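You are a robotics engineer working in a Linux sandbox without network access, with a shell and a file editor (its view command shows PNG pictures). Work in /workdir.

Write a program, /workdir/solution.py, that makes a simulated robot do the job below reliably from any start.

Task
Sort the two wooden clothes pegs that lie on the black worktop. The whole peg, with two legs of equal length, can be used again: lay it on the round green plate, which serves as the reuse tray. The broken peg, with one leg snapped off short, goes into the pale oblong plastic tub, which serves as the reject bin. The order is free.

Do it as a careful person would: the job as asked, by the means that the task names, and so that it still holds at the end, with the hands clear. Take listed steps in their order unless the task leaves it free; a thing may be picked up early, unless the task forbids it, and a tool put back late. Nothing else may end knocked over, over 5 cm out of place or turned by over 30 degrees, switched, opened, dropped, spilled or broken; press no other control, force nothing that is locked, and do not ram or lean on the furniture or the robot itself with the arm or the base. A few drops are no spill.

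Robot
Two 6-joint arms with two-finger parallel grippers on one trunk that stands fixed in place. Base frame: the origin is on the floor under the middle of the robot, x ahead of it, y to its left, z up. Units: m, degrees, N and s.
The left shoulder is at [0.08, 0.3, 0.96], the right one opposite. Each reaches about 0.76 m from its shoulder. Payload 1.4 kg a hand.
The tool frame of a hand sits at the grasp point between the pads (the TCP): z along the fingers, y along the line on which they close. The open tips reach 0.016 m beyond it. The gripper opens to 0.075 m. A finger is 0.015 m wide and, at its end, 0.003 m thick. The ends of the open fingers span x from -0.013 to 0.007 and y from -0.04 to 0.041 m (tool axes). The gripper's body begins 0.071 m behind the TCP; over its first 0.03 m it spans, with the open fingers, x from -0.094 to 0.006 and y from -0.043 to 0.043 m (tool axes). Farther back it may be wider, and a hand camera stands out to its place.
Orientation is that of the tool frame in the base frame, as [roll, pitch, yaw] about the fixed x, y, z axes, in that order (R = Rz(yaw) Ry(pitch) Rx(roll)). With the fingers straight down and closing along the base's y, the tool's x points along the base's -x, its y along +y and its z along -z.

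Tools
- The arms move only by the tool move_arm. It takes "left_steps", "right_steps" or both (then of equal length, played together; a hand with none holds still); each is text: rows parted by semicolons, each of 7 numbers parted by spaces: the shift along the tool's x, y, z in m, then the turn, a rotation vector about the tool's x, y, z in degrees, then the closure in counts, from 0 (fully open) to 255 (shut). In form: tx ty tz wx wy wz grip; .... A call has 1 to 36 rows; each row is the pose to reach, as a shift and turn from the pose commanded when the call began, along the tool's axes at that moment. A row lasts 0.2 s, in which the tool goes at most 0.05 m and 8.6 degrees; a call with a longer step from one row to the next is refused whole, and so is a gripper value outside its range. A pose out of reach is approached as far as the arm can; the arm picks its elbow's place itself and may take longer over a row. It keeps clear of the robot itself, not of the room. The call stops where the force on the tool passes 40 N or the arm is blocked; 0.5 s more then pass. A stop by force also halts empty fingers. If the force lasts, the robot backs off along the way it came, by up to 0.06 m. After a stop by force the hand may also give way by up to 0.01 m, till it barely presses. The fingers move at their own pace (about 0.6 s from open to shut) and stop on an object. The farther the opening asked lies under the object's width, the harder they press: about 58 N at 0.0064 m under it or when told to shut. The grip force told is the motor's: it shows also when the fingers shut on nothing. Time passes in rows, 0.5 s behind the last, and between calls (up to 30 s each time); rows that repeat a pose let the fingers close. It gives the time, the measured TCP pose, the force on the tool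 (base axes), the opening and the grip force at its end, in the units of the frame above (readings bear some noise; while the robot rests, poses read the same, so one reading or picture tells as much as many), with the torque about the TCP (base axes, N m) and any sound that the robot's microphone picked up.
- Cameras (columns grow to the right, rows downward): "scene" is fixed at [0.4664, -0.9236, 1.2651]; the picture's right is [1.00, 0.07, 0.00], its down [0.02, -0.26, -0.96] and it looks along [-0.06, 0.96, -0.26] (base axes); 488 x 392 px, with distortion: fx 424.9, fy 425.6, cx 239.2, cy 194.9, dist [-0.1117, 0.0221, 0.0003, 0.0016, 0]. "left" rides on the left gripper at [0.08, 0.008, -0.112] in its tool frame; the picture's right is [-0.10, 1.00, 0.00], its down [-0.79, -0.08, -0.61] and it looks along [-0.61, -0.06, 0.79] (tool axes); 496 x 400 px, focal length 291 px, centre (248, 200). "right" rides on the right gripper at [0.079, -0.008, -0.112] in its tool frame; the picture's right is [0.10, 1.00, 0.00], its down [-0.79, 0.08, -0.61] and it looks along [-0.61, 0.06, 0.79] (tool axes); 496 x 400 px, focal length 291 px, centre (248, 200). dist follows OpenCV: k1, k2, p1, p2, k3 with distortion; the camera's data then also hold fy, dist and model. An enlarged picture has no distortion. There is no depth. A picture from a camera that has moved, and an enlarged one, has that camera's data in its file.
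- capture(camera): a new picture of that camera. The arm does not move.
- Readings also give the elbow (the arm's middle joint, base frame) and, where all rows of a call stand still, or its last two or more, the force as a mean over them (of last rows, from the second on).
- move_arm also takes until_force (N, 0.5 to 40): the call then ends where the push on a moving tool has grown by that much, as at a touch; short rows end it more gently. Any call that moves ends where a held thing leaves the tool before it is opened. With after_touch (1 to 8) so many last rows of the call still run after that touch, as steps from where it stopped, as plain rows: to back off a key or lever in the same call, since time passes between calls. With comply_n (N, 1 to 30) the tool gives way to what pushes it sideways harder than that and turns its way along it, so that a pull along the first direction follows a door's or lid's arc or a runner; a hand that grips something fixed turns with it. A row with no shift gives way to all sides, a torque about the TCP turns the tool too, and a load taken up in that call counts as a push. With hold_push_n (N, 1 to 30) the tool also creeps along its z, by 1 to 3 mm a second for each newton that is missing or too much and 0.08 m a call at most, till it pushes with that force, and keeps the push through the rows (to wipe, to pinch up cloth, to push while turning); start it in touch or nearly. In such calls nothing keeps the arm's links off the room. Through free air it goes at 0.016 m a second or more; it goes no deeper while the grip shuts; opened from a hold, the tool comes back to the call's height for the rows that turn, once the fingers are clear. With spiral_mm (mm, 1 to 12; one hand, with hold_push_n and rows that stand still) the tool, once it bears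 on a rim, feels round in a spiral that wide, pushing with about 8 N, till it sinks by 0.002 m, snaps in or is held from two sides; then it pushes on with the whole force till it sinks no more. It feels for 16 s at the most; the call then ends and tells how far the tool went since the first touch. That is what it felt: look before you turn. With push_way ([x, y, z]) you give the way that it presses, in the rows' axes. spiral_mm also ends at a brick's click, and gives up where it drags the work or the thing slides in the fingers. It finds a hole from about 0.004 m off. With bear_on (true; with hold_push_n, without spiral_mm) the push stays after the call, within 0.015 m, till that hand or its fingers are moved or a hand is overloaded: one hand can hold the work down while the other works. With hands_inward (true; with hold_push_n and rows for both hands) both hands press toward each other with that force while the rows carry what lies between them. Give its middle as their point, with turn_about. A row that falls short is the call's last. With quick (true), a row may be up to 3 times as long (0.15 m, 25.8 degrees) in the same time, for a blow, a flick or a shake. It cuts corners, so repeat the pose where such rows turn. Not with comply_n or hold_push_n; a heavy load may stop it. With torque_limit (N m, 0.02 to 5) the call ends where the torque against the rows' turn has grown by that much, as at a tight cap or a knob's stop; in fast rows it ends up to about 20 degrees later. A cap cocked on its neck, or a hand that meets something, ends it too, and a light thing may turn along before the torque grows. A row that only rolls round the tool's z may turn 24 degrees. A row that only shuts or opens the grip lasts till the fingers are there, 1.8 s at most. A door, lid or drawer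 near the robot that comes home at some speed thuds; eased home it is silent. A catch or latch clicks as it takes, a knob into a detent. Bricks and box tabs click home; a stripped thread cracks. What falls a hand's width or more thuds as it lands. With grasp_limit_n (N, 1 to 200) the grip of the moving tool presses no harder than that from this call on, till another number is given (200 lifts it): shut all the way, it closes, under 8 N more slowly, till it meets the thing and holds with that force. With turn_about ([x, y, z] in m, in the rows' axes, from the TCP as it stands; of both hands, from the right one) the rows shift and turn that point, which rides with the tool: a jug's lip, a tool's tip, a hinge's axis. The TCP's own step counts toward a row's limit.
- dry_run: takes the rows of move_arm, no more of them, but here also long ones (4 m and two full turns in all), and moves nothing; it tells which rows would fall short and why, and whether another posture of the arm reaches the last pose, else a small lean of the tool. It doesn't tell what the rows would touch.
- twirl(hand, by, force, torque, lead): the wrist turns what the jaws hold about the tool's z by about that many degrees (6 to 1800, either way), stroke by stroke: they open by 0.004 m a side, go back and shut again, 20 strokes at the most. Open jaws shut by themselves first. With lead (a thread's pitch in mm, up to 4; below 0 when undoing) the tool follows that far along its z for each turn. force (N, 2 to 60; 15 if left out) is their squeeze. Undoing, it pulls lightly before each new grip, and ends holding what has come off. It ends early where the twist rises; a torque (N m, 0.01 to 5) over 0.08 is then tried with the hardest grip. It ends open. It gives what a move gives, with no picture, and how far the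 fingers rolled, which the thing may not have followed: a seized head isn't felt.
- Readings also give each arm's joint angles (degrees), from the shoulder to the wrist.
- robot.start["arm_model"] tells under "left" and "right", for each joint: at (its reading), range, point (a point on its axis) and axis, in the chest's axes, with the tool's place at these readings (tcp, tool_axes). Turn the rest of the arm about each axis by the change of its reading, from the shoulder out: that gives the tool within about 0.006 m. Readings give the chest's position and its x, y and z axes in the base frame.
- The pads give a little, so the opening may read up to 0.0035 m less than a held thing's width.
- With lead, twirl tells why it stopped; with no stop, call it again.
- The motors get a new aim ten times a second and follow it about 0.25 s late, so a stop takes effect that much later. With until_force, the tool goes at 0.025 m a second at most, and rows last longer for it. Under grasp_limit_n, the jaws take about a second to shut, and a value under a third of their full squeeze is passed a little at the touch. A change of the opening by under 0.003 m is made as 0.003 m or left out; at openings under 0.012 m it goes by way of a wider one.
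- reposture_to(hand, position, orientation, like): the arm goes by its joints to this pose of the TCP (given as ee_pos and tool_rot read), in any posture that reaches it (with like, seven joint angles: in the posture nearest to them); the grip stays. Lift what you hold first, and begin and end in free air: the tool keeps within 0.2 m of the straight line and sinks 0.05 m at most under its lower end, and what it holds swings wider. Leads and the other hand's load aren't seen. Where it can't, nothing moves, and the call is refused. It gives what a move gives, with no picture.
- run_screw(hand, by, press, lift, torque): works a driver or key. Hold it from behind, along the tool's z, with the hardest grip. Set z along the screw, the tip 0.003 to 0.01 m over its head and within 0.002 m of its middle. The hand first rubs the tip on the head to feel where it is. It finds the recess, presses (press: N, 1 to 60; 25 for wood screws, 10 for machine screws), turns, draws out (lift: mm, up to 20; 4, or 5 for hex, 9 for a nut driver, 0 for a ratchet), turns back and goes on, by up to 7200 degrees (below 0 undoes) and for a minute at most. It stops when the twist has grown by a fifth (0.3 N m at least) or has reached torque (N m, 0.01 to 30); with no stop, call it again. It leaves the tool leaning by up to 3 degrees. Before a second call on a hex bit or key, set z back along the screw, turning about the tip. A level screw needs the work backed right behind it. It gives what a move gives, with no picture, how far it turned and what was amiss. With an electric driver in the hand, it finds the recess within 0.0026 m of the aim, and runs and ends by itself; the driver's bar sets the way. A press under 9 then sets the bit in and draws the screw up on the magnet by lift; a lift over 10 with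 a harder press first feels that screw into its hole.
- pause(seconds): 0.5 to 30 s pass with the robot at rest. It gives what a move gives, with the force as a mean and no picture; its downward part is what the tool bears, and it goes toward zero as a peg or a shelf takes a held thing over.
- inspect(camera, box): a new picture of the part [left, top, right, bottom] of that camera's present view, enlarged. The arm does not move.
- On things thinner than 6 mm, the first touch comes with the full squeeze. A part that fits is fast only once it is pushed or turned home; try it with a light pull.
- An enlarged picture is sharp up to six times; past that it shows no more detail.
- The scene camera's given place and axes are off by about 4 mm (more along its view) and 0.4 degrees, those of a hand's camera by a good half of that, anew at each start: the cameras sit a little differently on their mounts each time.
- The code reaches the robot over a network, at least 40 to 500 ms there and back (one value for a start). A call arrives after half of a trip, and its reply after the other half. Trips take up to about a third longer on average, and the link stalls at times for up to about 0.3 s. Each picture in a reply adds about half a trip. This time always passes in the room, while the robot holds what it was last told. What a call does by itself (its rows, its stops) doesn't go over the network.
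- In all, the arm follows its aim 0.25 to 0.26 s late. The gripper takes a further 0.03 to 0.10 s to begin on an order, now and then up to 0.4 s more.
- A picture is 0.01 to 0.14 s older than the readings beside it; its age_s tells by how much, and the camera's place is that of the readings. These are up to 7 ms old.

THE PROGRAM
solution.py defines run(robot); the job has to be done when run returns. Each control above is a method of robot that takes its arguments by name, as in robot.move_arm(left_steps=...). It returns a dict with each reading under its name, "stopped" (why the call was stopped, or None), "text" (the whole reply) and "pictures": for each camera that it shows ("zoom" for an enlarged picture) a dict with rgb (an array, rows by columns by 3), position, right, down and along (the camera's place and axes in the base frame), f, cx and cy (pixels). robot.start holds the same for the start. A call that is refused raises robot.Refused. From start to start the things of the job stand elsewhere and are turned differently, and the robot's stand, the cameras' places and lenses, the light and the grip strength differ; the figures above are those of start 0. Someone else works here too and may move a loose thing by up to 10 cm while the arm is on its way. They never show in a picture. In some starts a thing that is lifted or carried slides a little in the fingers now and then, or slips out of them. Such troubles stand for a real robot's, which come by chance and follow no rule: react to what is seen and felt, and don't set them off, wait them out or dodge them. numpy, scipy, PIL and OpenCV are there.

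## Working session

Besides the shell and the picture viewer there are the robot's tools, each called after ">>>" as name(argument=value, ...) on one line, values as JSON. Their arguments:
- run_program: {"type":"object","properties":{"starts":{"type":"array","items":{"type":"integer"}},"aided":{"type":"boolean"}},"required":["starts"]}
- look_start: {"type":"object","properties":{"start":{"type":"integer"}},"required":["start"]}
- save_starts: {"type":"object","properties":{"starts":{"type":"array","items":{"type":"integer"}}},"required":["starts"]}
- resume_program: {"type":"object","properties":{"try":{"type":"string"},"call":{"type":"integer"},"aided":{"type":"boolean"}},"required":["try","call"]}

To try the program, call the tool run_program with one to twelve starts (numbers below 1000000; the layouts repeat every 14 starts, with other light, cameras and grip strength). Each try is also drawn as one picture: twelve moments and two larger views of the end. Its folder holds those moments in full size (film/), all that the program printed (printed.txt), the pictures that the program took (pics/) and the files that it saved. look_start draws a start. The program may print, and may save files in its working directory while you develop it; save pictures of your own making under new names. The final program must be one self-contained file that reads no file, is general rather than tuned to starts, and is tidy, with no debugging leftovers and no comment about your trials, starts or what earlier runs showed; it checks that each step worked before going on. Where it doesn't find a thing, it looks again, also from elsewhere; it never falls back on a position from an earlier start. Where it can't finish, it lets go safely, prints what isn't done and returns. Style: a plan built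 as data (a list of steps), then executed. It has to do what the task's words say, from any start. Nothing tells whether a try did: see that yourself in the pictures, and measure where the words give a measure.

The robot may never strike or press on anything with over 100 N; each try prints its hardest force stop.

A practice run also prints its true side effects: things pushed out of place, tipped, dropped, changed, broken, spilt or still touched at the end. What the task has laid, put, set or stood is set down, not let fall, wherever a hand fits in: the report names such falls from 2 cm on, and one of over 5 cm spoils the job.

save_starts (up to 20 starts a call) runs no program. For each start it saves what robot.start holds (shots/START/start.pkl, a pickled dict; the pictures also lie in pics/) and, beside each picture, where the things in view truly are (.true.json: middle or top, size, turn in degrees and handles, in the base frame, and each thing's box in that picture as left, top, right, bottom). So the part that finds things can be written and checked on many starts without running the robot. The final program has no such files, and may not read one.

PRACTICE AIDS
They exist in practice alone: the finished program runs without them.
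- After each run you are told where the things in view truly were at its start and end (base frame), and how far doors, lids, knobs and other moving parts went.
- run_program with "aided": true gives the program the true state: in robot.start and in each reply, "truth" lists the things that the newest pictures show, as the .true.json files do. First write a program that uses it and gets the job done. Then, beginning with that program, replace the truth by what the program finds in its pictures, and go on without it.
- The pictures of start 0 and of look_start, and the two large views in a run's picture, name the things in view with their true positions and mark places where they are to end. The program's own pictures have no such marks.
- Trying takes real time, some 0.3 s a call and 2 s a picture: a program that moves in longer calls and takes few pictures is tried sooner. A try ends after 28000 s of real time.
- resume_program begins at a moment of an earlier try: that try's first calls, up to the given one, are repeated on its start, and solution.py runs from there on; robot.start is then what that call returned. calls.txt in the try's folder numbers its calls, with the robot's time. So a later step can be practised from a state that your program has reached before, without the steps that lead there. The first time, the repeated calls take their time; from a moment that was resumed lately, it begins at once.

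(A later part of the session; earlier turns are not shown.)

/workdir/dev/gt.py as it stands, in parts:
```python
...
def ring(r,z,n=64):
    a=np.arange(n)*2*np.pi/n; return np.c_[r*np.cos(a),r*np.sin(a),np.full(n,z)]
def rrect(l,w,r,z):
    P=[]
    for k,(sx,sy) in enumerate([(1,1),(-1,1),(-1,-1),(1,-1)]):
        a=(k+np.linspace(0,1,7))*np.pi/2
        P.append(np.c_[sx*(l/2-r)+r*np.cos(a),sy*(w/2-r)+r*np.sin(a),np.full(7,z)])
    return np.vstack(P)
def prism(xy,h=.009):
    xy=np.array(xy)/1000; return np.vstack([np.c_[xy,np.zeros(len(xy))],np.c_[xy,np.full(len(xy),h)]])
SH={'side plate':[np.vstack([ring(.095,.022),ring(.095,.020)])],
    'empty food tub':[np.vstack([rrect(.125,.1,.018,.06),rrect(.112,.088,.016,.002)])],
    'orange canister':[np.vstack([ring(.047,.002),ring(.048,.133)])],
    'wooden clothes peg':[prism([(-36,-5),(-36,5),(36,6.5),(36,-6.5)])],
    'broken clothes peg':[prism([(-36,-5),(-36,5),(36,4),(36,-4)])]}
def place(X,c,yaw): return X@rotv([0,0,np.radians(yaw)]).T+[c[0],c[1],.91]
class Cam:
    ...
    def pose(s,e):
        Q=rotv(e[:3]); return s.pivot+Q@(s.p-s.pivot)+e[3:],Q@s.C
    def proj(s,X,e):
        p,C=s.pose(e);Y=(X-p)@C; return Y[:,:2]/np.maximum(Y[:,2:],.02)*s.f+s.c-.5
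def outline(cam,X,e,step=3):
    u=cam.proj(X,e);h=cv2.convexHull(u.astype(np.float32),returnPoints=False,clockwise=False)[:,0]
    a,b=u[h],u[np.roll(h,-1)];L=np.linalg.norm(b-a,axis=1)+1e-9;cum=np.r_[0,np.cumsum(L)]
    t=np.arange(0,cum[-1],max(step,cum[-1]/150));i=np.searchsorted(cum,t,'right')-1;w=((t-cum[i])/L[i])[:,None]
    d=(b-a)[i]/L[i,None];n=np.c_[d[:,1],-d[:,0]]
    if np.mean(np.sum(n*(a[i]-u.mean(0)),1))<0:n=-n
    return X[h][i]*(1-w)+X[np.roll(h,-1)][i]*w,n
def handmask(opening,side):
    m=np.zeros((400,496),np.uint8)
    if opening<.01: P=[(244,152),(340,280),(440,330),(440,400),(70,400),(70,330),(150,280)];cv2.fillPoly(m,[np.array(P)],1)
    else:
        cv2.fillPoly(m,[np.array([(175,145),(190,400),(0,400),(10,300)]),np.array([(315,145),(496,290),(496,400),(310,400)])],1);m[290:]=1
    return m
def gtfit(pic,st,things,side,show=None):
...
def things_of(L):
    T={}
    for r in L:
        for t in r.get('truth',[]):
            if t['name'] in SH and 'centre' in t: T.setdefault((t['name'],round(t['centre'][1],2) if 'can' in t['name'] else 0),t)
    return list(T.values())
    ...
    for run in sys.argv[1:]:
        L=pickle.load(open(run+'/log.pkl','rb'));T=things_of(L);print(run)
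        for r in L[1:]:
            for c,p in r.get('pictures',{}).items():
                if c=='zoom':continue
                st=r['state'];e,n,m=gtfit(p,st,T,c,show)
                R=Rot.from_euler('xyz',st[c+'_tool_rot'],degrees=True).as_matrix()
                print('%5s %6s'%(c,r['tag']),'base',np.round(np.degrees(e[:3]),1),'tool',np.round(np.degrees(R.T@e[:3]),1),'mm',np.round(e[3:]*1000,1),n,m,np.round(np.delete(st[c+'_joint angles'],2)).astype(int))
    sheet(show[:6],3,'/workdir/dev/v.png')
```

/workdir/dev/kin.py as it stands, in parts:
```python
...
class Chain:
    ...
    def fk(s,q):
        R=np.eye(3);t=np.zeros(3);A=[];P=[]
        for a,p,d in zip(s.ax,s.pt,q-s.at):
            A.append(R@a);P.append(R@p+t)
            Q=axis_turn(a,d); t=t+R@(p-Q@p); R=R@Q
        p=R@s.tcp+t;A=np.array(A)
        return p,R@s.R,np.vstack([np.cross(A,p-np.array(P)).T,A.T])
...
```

>>> run_program(starts=[7,12,8], aided=true)

```text
start 7: the program ran to its end; ended at 67 s after 42 calls; force stops 0; side effects: none; picture: runs/006_start7/film.png
truly, at the start (base frame, m): wooden clothes peg middle [0.424, 0.221, 0.914], turned -171.0 degrees; side plate top [0.505, 0.088, 0.915], turned 173.0 degrees; broken clothes peg middle [0.355, -0.293, 0.915], turned -76.0 degrees; empty food tub middle [0.47, -0.139, 0.94], turned 84.0 degrees; hob front left knob middle [0.46, 0.4, 0.93], turned to 0.0 degrees (shut 0.0, open 160.0); double oven main temperature dial middle [0.35, 0.475, 0.798], turned to 0.0 degrees (shut 0.0, open 260.0); side plate middle [0.505, 0.088, 0.921], turned 173.0 degrees; double oven main function dial middle [0.35, 0.575, 0.798], turned to 0.0 degrees (shut 0.0, open 180.0); wooden canister lid middle [0.7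, 0.262, 1.034], turned -90.0 degrees; orange canister middle [0.7, 0.262, 0.971], turned -76.0 degrees; wooden canister lid middle [0.7, 0.163, 1.034], turned -90.0 degrees; orange canister middle [0.7, 0.163, 0.971], turned -76.0 degrees
truly, at the end (base frame, m): wooden clothes peg middle [0.424, 0.221, 0.914], turned -171.0 degrees; side plate top [0.505, 0.088, 0.915], turned 173.0 degrees; broken clothes peg middle [0.355, -0.293, 0.915], turned -76.0 degrees; empty food tub middle [0.47, -0.139, 0.94], turned 84.0 degrees; hob front left knob middle [0.46, 0.4, 0.93], turned to 0.0 degrees (shut 0.0, open 160.0); side plate middle [0.505, 0.088, 0.921], turned 173.0 degrees
truly, parts that move: hob front left knob turns from 0 (shut) to 160 (open) degrees: 0 at the start, 0 to 0 on the way, 0 at the end; double oven main temperature dial turns from 0 (shut) to 260 (open) degrees: 0 at the start, 0 to 0 on the way, 0 at the end; double oven main function dial turns from 0 (shut) to 180 (open) degrees: 0 at the start, 0 to 0 on the way, 0 at the end; hob back left knob turns from 0 (shut) to 160 (open) degrees: 0 at the start, 0 to 0 on the way, 0 at the end; pan top drawer slides from 0 (shut) to 445 (open) mm: 0 at the start, 0 to 0 on the way, 0 at the end; hob front right knob turns from 0 (shut) to 160 (open) degrees: 0 at the start, 0 to 0 on the way, 0 at the end; kettle lid turns from 0 (shut) to 82 (open) degrees: -0 at the start, -0 to -0 on the way, -0 at the end; kettle switch turns from 0 (shut) to 14 (open) degrees: 0 at the start, 0 to 0 on the way, 0 at the end

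start 12: the program ran to its end; ended at 79 s after 42 calls; force stops 0; side effects: none; picture: runs/006_start12/film.png
truly, at the start (base frame, m): wooden clothes peg middle [0.362, 0.198, 0.914], turned 2.0 degrees; side plate top [0.499, 0.031, 0.915], turned 177.0 degrees; broken clothes peg middle [0.378, -0.205, 0.915], turned -16.0 degrees; empty food tub middle [0.526, -0.184, 0.94], turned -18.0 degrees; hob front left knob middle [0.46, 0.35, 0.93], turned to 0.0 degrees (shut 0.0, open 160.0); double oven main temperature dial middle [0.35, 0.425, 0.798], turned to 0.0 degrees (shut 0.0, open 260.0); hob back left knob middle [0.577, 0.35, 0.93], turned to 0.0 degrees (shut 0.0, open 160.0); double oven main function dial middle [0.35, 0.525, 0.798], turned to 0.0 degrees (shut 0.0, open 180.0); side plate middle [0.499, 0.031, 0.921], turned 177.0 degrees; wooden canister lid middle [0.7, 0.213, 1.034], turned -90.0 degrees; orange canister middle [0.7, 0.213, 0.971], turned -76.0 degrees; wooden canister lid middle [0.7, 0.114, 1.034], turned -90.0 degrees; orange canister middle [0.7, 0.114, 0.971], turned -76.0 degrees
truly, at the end (base frame, m): wooden clothes peg middle [0.362, 0.198, 0.914], turned 2.0 degrees; side plate top [0.499, 0.031, 0.915], turned 177.0 degrees; broken clothes peg middle [0.378, -0.205, 0.915], turned -16.0 degrees; empty food tub middle [0.58, -0.183, 0.94], turned -18.0 degrees; hob front left knob middle [0.46, 0.35, 0.93], turned to 0.0 degrees (shut 0.0, open 160.0); side plate middle [0.499, 0.031, 0.921], turned 177.0 degrees
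truly, parts that move: hob front left knob turns from 0 (shut) to 160 (open) degrees: 0 at the start, 0 to 0 on the way, 0 at the end; double oven main temperature dial turns from 0 (shut) to 260 (open) degrees: 0 at the start, 0 to 0 on the way, 0 at the end; hob back left knob turns from 0 (shut) to 160 (open) degrees: 0 at the start, 0 to 0 on the way, 0 at the end; double oven main function dial turns from 0 (shut) to 180 (open) degrees: 0 at the start, 0 to 0 on the way, 0 at the end; pan top drawer slides from 0 (shut) to 445 (open) mm: 0 at the start, 0 to 0 on the way, 0 at the end; hob back right knob turns from 0 (shut) to 160 (open) degrees: 0 at the start, 0 to 0 on the way, 0 at the end; hob front right knob turns from 0 (shut) to 160 (open) degrees: 0 at the start, 0 to 0 on the way, 0 at the end; kettle lid turns from 0 (shut) to 82 (open) degrees: -0 at the start, -0 to -0 on the way, -0 at the end

start 8: the program ran to its end; ended at 57 s after 42 calls; force stops 0; side effects: none; picture: runs/006_start8/film.png
truly, at the start (base frame, m): wooden clothes peg middle [0.535, 0.195, 0.914], turned 17.0 degrees; side plate top [0.472, -0.006, 0.915], turned -97.0 degrees; broken clothes peg middle [0.383, -0.21, 0.915], turned -128.0 degrees; empty food tub middle [0.517, -0.205, 0.94], turned 134.0 degrees; side plate middle [0.472, -0.006, 0.921], turned -97.0 degrees; wooden canister lid middle [0.7, 0.176, 1.034], turned -90.0 degrees; orange canister middle [0.7, 0.176, 0.971], turned -76.0 degrees; pan top drawer middle [0.569, 0.141, 0.744], slid to 0.0 (shut 0.0, open 0.445); steel frothing jug middle [0.636, -0.583, 0.993], turned -90.0 degrees; brew head seal middle [0.64, -0.603, 1.103], slid to 0.0 (shut 0.0, open 0.012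); brew head clamp lever middle [0.655, -0.513, 1.182], turned to 0.0 degrees (shut 0.0, open 80.0)
truly, at the end (base frame, m): wooden clothes peg middle [0.535, 0.195, 0.914], turned 17.0 degrees; side plate top [0.472, -0.006, 0.915], turned -97.0 degrees; broken clothes peg middle [0.383, -0.21, 0.915], turned -128.0 degrees; empty food tub middle [0.576, -0.185, 0.94], turned 133.0 degrees; espresso machine power button middle [0.576, -0.561, 1.162], slid to -0.0 (shut 0.0, open 0.003); espresso machine single shot button middle [0.576, -0.603, 1.162], slid to -0.0 (shut 0.0, open 0.003); side plate middle [0.472, -0.006, 0.921], turned -97.0 degrees
truly, parts that move: pan top drawer slides from 0 (shut) to 445 (open) mm: 0 at the start, 0 to 0 on the way, 0 at the end; brew head seal slides from 0 (shut) to 12 (open) mm: 0 at the start, 0 to 0 on the way, 0 at the end; brew head clamp lever turns from 0 (shut) to 80 (open) degrees: 0 at the start, 0 to 0 on the way, 0 at the end; espresso machine power button slides from 0 (shut) to 3 (open) mm: -0 at the start, -0 to -0 on the way, -0 at the end; espresso machine single shot button slides from 0 (shut) to 3 (open) mm: -0 at the start, -0 to -0 on the way, -0 at the end; kettle lid turns from 0 (shut) to 82 (open) degrees: -0 at the start, -0 to -0 on the way, -0 at the end; hob front left knob turns from 0 (shut) to 160 (open) degrees: 0 at the start, 0 to 0 on the way, 0 at the end; kettle switch turns from 0 (shut) to 14 (open) degrees: 0 at the start, 0 to 0 on the way, 0 at the end
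```

```bash
cd /workdir; cat > dev/gt2.py <<'EOF'
import gt
from gt import *
LONG=[(-36,.4),(-36,6),(36,7),(36,4.7),(5,.4)]
SH['wooden clothes peg']=[prism([(-36,6),(36,7),(36,-7),(-36,-6)])]
SH['broken clothes peg']=[prism([(-36,.4),(-36,6),(36,7),(36,4.7),(12,-7),(-30,-6.5)])]
def samp(im,u): return map_coordinates(im,[u[...,1],u[...,0]],order=1,mode='nearest')
def edges(cam,V,hm,parts,e,rad):
    O=[outline(cam,X,e) for X in parts];X=np.vstack([o[0] for o in O]);N=np.vstack([o[1] for o in O]);I=np.concatenate([np.full(len(o[0]),i) for i,o in enumerate(O)])
    u=cam.proj(X,e);k=(u[:,0]>3)&(u[:,0]<492)&(u[:,1]>3)&(u[:,1]<396)&(samp(hm,u)==0);X,N,u,I=X[k],N[k],u[k],I[k]
    t=np.arange(-rad,rad+.01,.2)
    g=samp(V,u[:,None]+N[:,None]*(t-.7)[None,:,None])-samp(V,u[:,None]+N[:,None]*(t+.7)[None,:,None])
    j=g.argmax(1);k=g.max(1)>12;tg=u+N*t[j][:,None];return X[k],N[k],tg[k],I[k]
D={}
for run in sys.argv[1:]:
    L=pickle.load(open(run+'/log.pkl','rb'));T={(t['name'],round(t['centre'][1],2) if 'can' in t['name'] else 0):t for t in things_of(L)}
    bias={}
    for r in L[1:]:
        for t in r.get('truth',[]):
            if (t['name'],0) in T and 'centre' in t: T[t['name'],0]=t
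        for c,p in r.get('pictures',{}).items():
            st=r['state'];R=Rot.from_euler('xyz',st[c+'_tool_rot'],degrees=True).as_matrix()
            if c not in bias: e=gtfit(p,st,list(T.values()),c)[0];bias[c]=np.r_[R.T@e[:3],e[3:]]
            cam=Cam(p,st[c+'_ee_pos']);hm=handmask(0,c);V=cv2.GaussianBlur(cam.rgb.max(2).astype(np.float32),(0,0),.7)
            P,C=cam.pose(np.zeros(6));ts=[t for t in T.values() if ((place(SH[t['name']][0],t['centre'],t['yaw'])-P)@C)[:,2].min()>.04]
            parts=[place(SH[t['name']][0],t['centre'],t['yaw']) for t in ts];e0=np.r_[R@bias[c][:3],bias[c][3:]];res=[]
            rng=np.random.default_rng(0)
            for tr in range(6):
                e=e0+np.r_[rng.normal(0,.015,3),rng.normal(0,.003,3)]*(tr>0)
                for rad in(12,8,6,4,3,2):
                    X,N,tg,I=edges(cam,V,hm,parts,e,rad)
                    f=lambda e:np.r_[np.sum((cam.proj(X,e)-tg)*N,1),(e[3:]-e0[3:])/.01,(e[:3]-e0[:3])/.04]
                    q=least_squares(f,e,loss='cauchy',f_scale=max(rad/4,.5));e=q.x
                res.append((int((np.abs(q.fun)<.8).sum()),e,len(X)))
            n,e,m=max(res,key=lambda t:t[0]);X,N,tg,I=edges(cam,V,hm,parts,e,2)
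            D.setdefault((run,c),[]).append(dict(cam=cam,X=X,N=N,tg=tg,I=I,ts=ts,e=e,R=R,st=st,tag=r['tag'],chain=Chain(L[0],c),n=n))
            print('%5s %3s'%(c,r['tag']),'tool',np.round(np.degrees(R.T@e[:3]),1),'mm',np.round(e[3:]*1000),n,m,np.round(np.delete(st[c+'_joint angles'],2)).astype(int))
pickle.dump(D,open('dev/gt2.pkl','wb'))
EOF
python3 dev/gt2.py runs/006_start7 runs/006_start12 runs/006_start8 | head -40
```

```text
 left  s1 tool [0.1 1.3 4.5] mm [ 6.  3. -1.] 177 243 [  1 -23  90  86  86  -7]
 left  s2 tool [-0.9  1.6  5. ] mm [ 8.  2. -1.] 340 476 [ 42 -11  82  82 100  20]
 left   a tool [-0.9  1.1  4.8] mm [ 6.  1. -6.] 278 465 [34 16 76 74 95 18]
 left   b tool [-0.8  1.4  5.1] mm [ 7. -0. -4.] 329 467 [ 34 -15 114  48 100  15]
 left   c tool [0.3 0.4 4.4] mm [ 5. -7. -6.] 223 271 [ -4   8  89  71  68 -62]
 left   d tool [ 0.8 -0.3  4.5] mm [ 4. -7. -5.] 196 251 [ -7  26  66  85  65 -92]
 left   e tool [2.5 1.7 6.1] mm [5. 6. 3.] 78 86 [ 34  24  68  68  75 -34]
 left   f tool [-2.3  0.5  5. ] mm [ 9.  4. -5.] 268 390 [ 51  34  51  76 114  69]
 left   g tool [-1.7 -1.2  5.3] mm [  9.   6. -12.] 157 245 [ 52  38  47  77 115 108]
 left   h tool [0.1 2.2 4.9] mm [ 7.  1. -2.] 345 435 [28 17 71 58 95  7]
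right  s1 tool [-2.6  1.5 -2.3] mm [ 1. -2. -2.] 270 369 [  1 -23  90  86  86  -8]
right  s2 tool [-1.8  2.  -3.6] mm [ 10.  -3. -10.] 170 239 [ 42 -10  82  82 100  20]
right   a tool [-2.3  2.5 -4.1] mm [ 6. -7. -4.] 147 222 [34 16 77 73 95 18]
right   b tool [-1.7  2.4 -3.1] mm [-2. -3. -4.] 194 309 [ 34 -15 114  47 100  16]
right   c tool [-1.3 -1.2 -2. ] mm [-1.  7.  1.] 129 177 [ -4   8  88  72  68 -62]
right   d tool [-4.5  1.3 -1. ] mm [13. 15. -1.] 81 152 [ -7  25  66  84  65 -92]
right   e tool [-3.   0.7 -2.4] mm [ 5. -6. -0.] 242 300 [ 34  24  66  69  75 -34]
right   f tool [ 1.3  2.6 -3.7] mm [ 3. -8. -6.] 312 457 [ 51  34  52  75 114  69]
right   g tool [-1.6 -1.5 -4.1] mm [ -3. -11. -13.] 164 265 [ 52  38  47  77 115 108]
right   h tool [-2.2  2.4 -3.1] mm [ 2. -5. -5.] 266 338 [29 17 71 58 95  7]
 left  s1 tool [-1.6 -3.5  2.6] mm [ 6.  6. 12.] 236 292 [  1 -24  91  85  86  -8]
 left  s2 tool [-0.1 -4.2  1.5] mm [  4. -14.   8.] 330 439 [ 42 -10  82  83 100  20]
 left   a tool [-0.4 -4.1  2. ] mm [  4. -11.   2.] 293 417 [34 16 76 74 95 18]
 left   b tool [-0.5 -4.   1.4] mm [ 4. -9. 11.] 293 407 [ 34 -15 114  47 100  16]
 left   c tool [-4.2 -0.3  4. ] mm [ 4. -2.  1.] 236 275 [ -4   8  88  72  68 -62]
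 left   d tool [-3.5  1.6  4.2] mm [ 3. -4. -1.] 243 283 [ -7  25  67  84  65 -92]
 left   e tool [-3.7 -2.   4.7] mm [  2. -14.   3.] 133 166 [ 34  24  68  69  75 -34]
 left   f tool [ 2.3 -2.7  0.8] mm [ -1. -13.   6.] 275 373 [ 51  34  52  75 114  69]
 left   g tool [ 3.7 -0.6  1. ] mm [ -5. -11.   6.] 241 273 [ 52  38  48  77 115 108]
 left   h tool [-1.3 -3.1  1.8] mm [  5. -12.  11.] 354 497 [28 17 72 57 95  7]
right  s1 tool [ 0.  -4.8 -0.5] mm [ 1. -2. 19.] 293 371 [  1 -23  91  85  86  -8]
right  s2 tool [-2.  -4.1  0.8] mm [-7. 16. 15.] 222 333 [ 42 -11  83  82 100  19]
right   a tool [-2.6 -4.2  0.6] mm [-3. 14.  8.] 212 310 [34 16 76 74 95 18]
right   b tool [-2.3 -4.   1.4] mm [-6. 11. 17.] 248 365 [ 33 -15 114  47 100  16]
right   c tool [ 4.3 -3.  -1.8] mm [-2. -1.  8.] 157 232 [ -5   9  88  72  68 -62]
right   d tool [ 6.3 -0.3 -3.2] mm [2. 9. 1.] 156 261 [ -7  25  66  84  65 -92]
right   e tool [ 2.7 -3.7 -1.2] mm [-6. 14. 10.] 293 365 [ 34  23  68  69  75 -34]
right   f tool [-4.9 -5.7  2.8] mm [ 20.  -4. -22.] 134 236 [ 51  34  52  75 114  69]
right   g tool [-3.1  2.   2.3] mm [-8. 14. 12.] 355 424 [ 52  38  47  78 115 108]
right   h tool [-1.6 -4.1  0.6] mm [-3. 11. 16.] 305 374 [28 17 72 58 95  7]
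```

```bash
cd /workdir; cat > dev/gt3.py <<'EOF'
from gt import *
D=pickle.load(open('dev/gt2.pkl','rb'))
def corr(o,x):
    q=np.radians(o['st'][o['side']+'_joint angles'])[o['chain'].use]
    if 'J' not in o: o['J']=o['chain'].fk(q)[2]
    t=o['J']@x[:6]; R=o['R']
    return np.r_[t[3:]+R@x[6:9],t[:3]+R@x[9:12]+x[12:15]]
for name,sig in (('joints',[.05]*6+[.004]*3+[.002]*3+[1e-5]*3),('joints+base',[.05]*6+[.004]*3+[.002]*3+[.005]*3),('tool',[1e-5]*6+[.05]*3+[.004]*3+[.005]*3)):
  print(name)
  for (run,side),O in D.items():
    O=[o for o in O if o['n']>200]
    for o in O:o['side']=side
    def f(x): return np.concatenate([np.r_[(o['e']-corr(o,x))[:3]/.006,(o['e']-corr(o,x))[3:]/.002] for o in O]+[x/sig])
    x=least_squares(f,np.zeros(15),loss='soft_l1').x
    r=np.array([o['e']-corr(o,x) for o in O])
    print(run[-7:],side[0],len(O),'dq',np.round(np.degrees(x[:6]),1),'mount',np.round(np.degrees(x[6:9]),1),np.round(x[9:]*1000).astype(int),'rms',np.round(np.degrees(r[:,:3].std(0)),1),np.round(np.sqrt((r[:,3:]**2).mean(0))*1000,1))
EOF
python3 dev/gt3.py
```

```text
joints
_start7 l 6 dq [-0.2  1.1 -0.3  0.6 -0.1 -4.9] mount [-0.4  0.   0. ] [-6 -2  2  0  0  0] rms [0.2 0.4 0.3] [1.2 1.7 1.7]
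_start7 r 4 dq [-1.5  1.4 -1.2  1.8 -2.5 -4.1] mount [-0.4  0.1 -0. ] [-1  0 -1  0  0  0] rms [0.3 0.2 0.2] [1.3 1.5 2.2]
start12 l 9 dq [ 1.6 -1.   0.7 -3.1  1.9 -0.8] mount [-0.4 -0.2  0. ] [ 1 -2  0  0  0  0] rms [0.3 0.5 0.2] [2.7 3.5 4.5]
start12 r 7 dq [ 1.6 -2.   0.2 -2.4 -0.4  1.6] mount [ 0.3 -0.2  0. ] [ 2  0 -1  0  0  0] rms [0.4 0.5 0.2] [2.3 4.7 6.4]
_start8 l 8 dq [ 0.8 -0.5  0.1 -1.   0.9  1.9] mount [-0.   0.1 -0. ] [ 5  0 -6  0  0  0] rms [0.2 0.4 0.1] [1.8 2.4 3.2]
_start8 r 7 dq [ 1.1 -2.2  0.5 -2.  -0.9 -3.4] mount [ 0.2  0.1 -0. ] [6 2 0 0 0 0] rms [0.3 0.8 0.5] [2.5 3.8 4.1]
joints+base
_start7 l 6 dq [-0.6  0.3 -0.   1.1 -0.2 -5.3] mount [-0.2  0.   0. ] [-3 -1  1  5 -7 -1] rms [0.2 0.5 0.3] [0.7 1.2 1.9]
_start7 r 4 dq [-0.7  0.4 -0.3  2.  -2.3 -3.4] mount [-0.2 -0.  -0. ] [ 1  0  0  8 -2  0] rms [0.3 0.1 0.2] [1. 1. 1.]
start12 l 9 dq [ 0.5  0.8 -0.7 -3.9  1.7 -1.9] mount [-0.2 -0.   0. ] [ -5   0   1 -17  -2   2] rms [0.2 0.3 0.2] [0.7 1.9 1.7]
start12 r 7 dq [-0.2  1.3 -1.5 -4.4 -1.   0. ] mount [ 0.1 -0.  -0. ] [ -1   1   0 -24  -4   7] rms [0.4 0.3 0.2] [0.9 1.  1. ]
_start8 l 8 dq [ 0.4  0.8 -0.8 -1.8  0.8  1.5] mount [-0.   0.2 -0. ] [  2   0  -1 -12   3   6] rms [0.2 0.3 0.1] [0.8 1.  1.4]
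_start8 r 7 dq [-0.3 -0.9 -0.2 -3.  -1.3 -4.6] mount [ 0.   0.3 -0. ] [  1   0  -1 -15   3   1] rms [0.3 0.6 0.5] [1.1 3.4 2.5]
tool
_start7 l 6 dq [-0.  0.  0.  0.  0. -0.] mount [-0.7  1.3  4.9] [-5  1  5  1  2 -2] rms [0.9 0.4 0.4] [0.8 1.5 1.5]
_start7 r 4 dq [-0.  0.  0.  0. -0. -0.] mount [-2.2  1.8 -2.6] [ 1 -1  0  3 -3 -3] rms [1.7 0.8 0.4] [1.1 2.6 2. ]
start12 l 9 dq [ 0. -0. -0. -0.  0. -0.] mount [-0.6 -3.6  2.1] [  0   0  -3   5 -10   4] rms [3.1 1.1 0.6] [3.2 6.3 4.6]
start12 r 7 dq [ 0. -0. -0. -0. -0.  0.] mount [-1.5 -3.8  0.5] [-2 -1 -2 -6 13 11] rms [2.4 1.7 0.5] [2.7 5.7 3.6]
_start8 l 8 dq [ 0. -0. -0. -0.  0.  0.] mount [ 0.  -1.3 -1.4] [ 4 -1 -5 -1 -4  4] rms [1.4 0.6 0.3] [1.4 3.6 2.8]
_start8 r 7 dq [ 0. -0. -0. -0. -0. -0.] mount [-1.6 -3.  -4.2] [ 2 -3 -4 -4 11  7] rms [1.3 2.4 0.7] [2.  2.9 2.5]
```

```bash
cd /workdir; cat > dev/gt4.py <<'EOF'
from gt import *
D=pickle.load(open('dev/gt2.pkl','rb'))
O=[o for v in D.values() for o in v if o['n']>250]
def model(name,x):
    if 'tub' in name: return np.vstack([rrect(x[0],x[1],x[2],x[3]),rrect(x[0]-2*x[4],x[1]-2*x[4],x[5],x[6])])
    return np.vstack([ring(x[0],x[1],96),ring(x[0]-x[3],x[2],96)])
for name,x0 in(('empty food tub',[.125,.1,.018,.06,.006,.016,.002]),('side plate',[.095,.022,.02,0.])):
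    def f(x):
        R=[]
        for o in O:
            for i,t in enumerate(o['ts']):
                if t['name']==name and (o['I']==i).sum()>40:
                    u=o['cam'].proj(place(model(name,x),t['centre'],t['yaw']),o['e']);h=cv2.convexHull(u.astype(np.float32),returnPoints=False)[:,0]
                    a,b=u[h],u[np.roll(h,-1)];d=b-a;n=np.c_[d[:,1],-d[:,0]]/(np.linalg.norm(d,axis=1)[:,None]+1e-9)
                    R.append((o['tg'][o['I']==i]@n.T-np.sum(n*a,1)).max(1))
        return np.concatenate(R)
    r=least_squares(f,x0,loss='cauchy',f_scale=.5,diff_step=None,x_scale=.001)
    print(name,np.round(r.x*1000,1),np.median(np.abs(f(x0))),np.median(np.abs(r.fun)))
E=[]
for (run,side),v in D.items():
    for o in v:
        p,R,_=o['chain'].fk(np.radians(o['st'][side+'_joint angles'])[o['chain'].use])
        E.append(np.r_[(p-o['st'][side+'_ee_pos'])*1000,Rot.from_matrix(R@o['R'].T).as_rotvec(degrees=True)])
print('fk-read max',np.abs(E).max(0).round(2))
fs=set()
for i in range(20):
    d=pickle.load(open(f'shots/{i}/start.pkl','rb'))
    for c in('left','right'):
        p=d['pictures'][c];R=Rot.from_euler('xyz',d[c+'_tool_rot'],degrees=True).as_matrix();fs.add((c,p['f'],p['rgb'].shape,tuple(np.round(R.T@(p['position']-d[c+'_ee_pos']),3)),'dist' in p))
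print(fs)
EOF
python3 dev/gt4.py
```

```text
empty food tub [124.5 100.9  15.1  60.1   6.9   8.4   1.2] 0.5999999999846608 0.45345633776798877
side plate [95.  20.9 20.   0. ] 0.40618642797686366 0.29398971652989037
fk-read max [0.51 0.63 0.68 0.11 0.12 0.11]
{('left', 291.1, (400, 496, 3), (np.float64(0.08), np.float64(0.007), np.float64(-0.113)), False), ('left', 291.1, (400, 496, 3), (np.float64(0.08), np.float64(0.008), np.float64(-0.113)), False), ('right', 291.1, (400, 496, 3), (np.float64(0.079), np.float64(-0.008), np.float64(-0.112)), False), ('right', 291.1, (400, 496, 3), (np.float64(0.079), np.float64(-0.007), np.float64(-0.112)), False), ('left', 291.1, (400, 496, 3), (np.float64(0.079), np.float64(0.008), np.float64(-0.112)), False), ('left', 291.1, (400, 496, 3), (np.float64(0.079), np.float64(0.008), np.float64(-0.113)), False), ('right', 291.1, (400, 496, 3), (np.float64(0.08), np.float64(-0.008), np.float64(-0.112)), False), ('left', 291.1, (400, 496, 3), (np.float64(0.08), np.float64(0.008), np.float64(-0.112)), False), ('left', 291.1, (400, 496, 3), (np.float64(0.079), np.float64(0.007), np.float64(-0.112)), False), ('right', 291.1, (400, 496, 3), (np.float64(0.08), np.float64(-0.008), np.float64(-0.113)), False)}
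```

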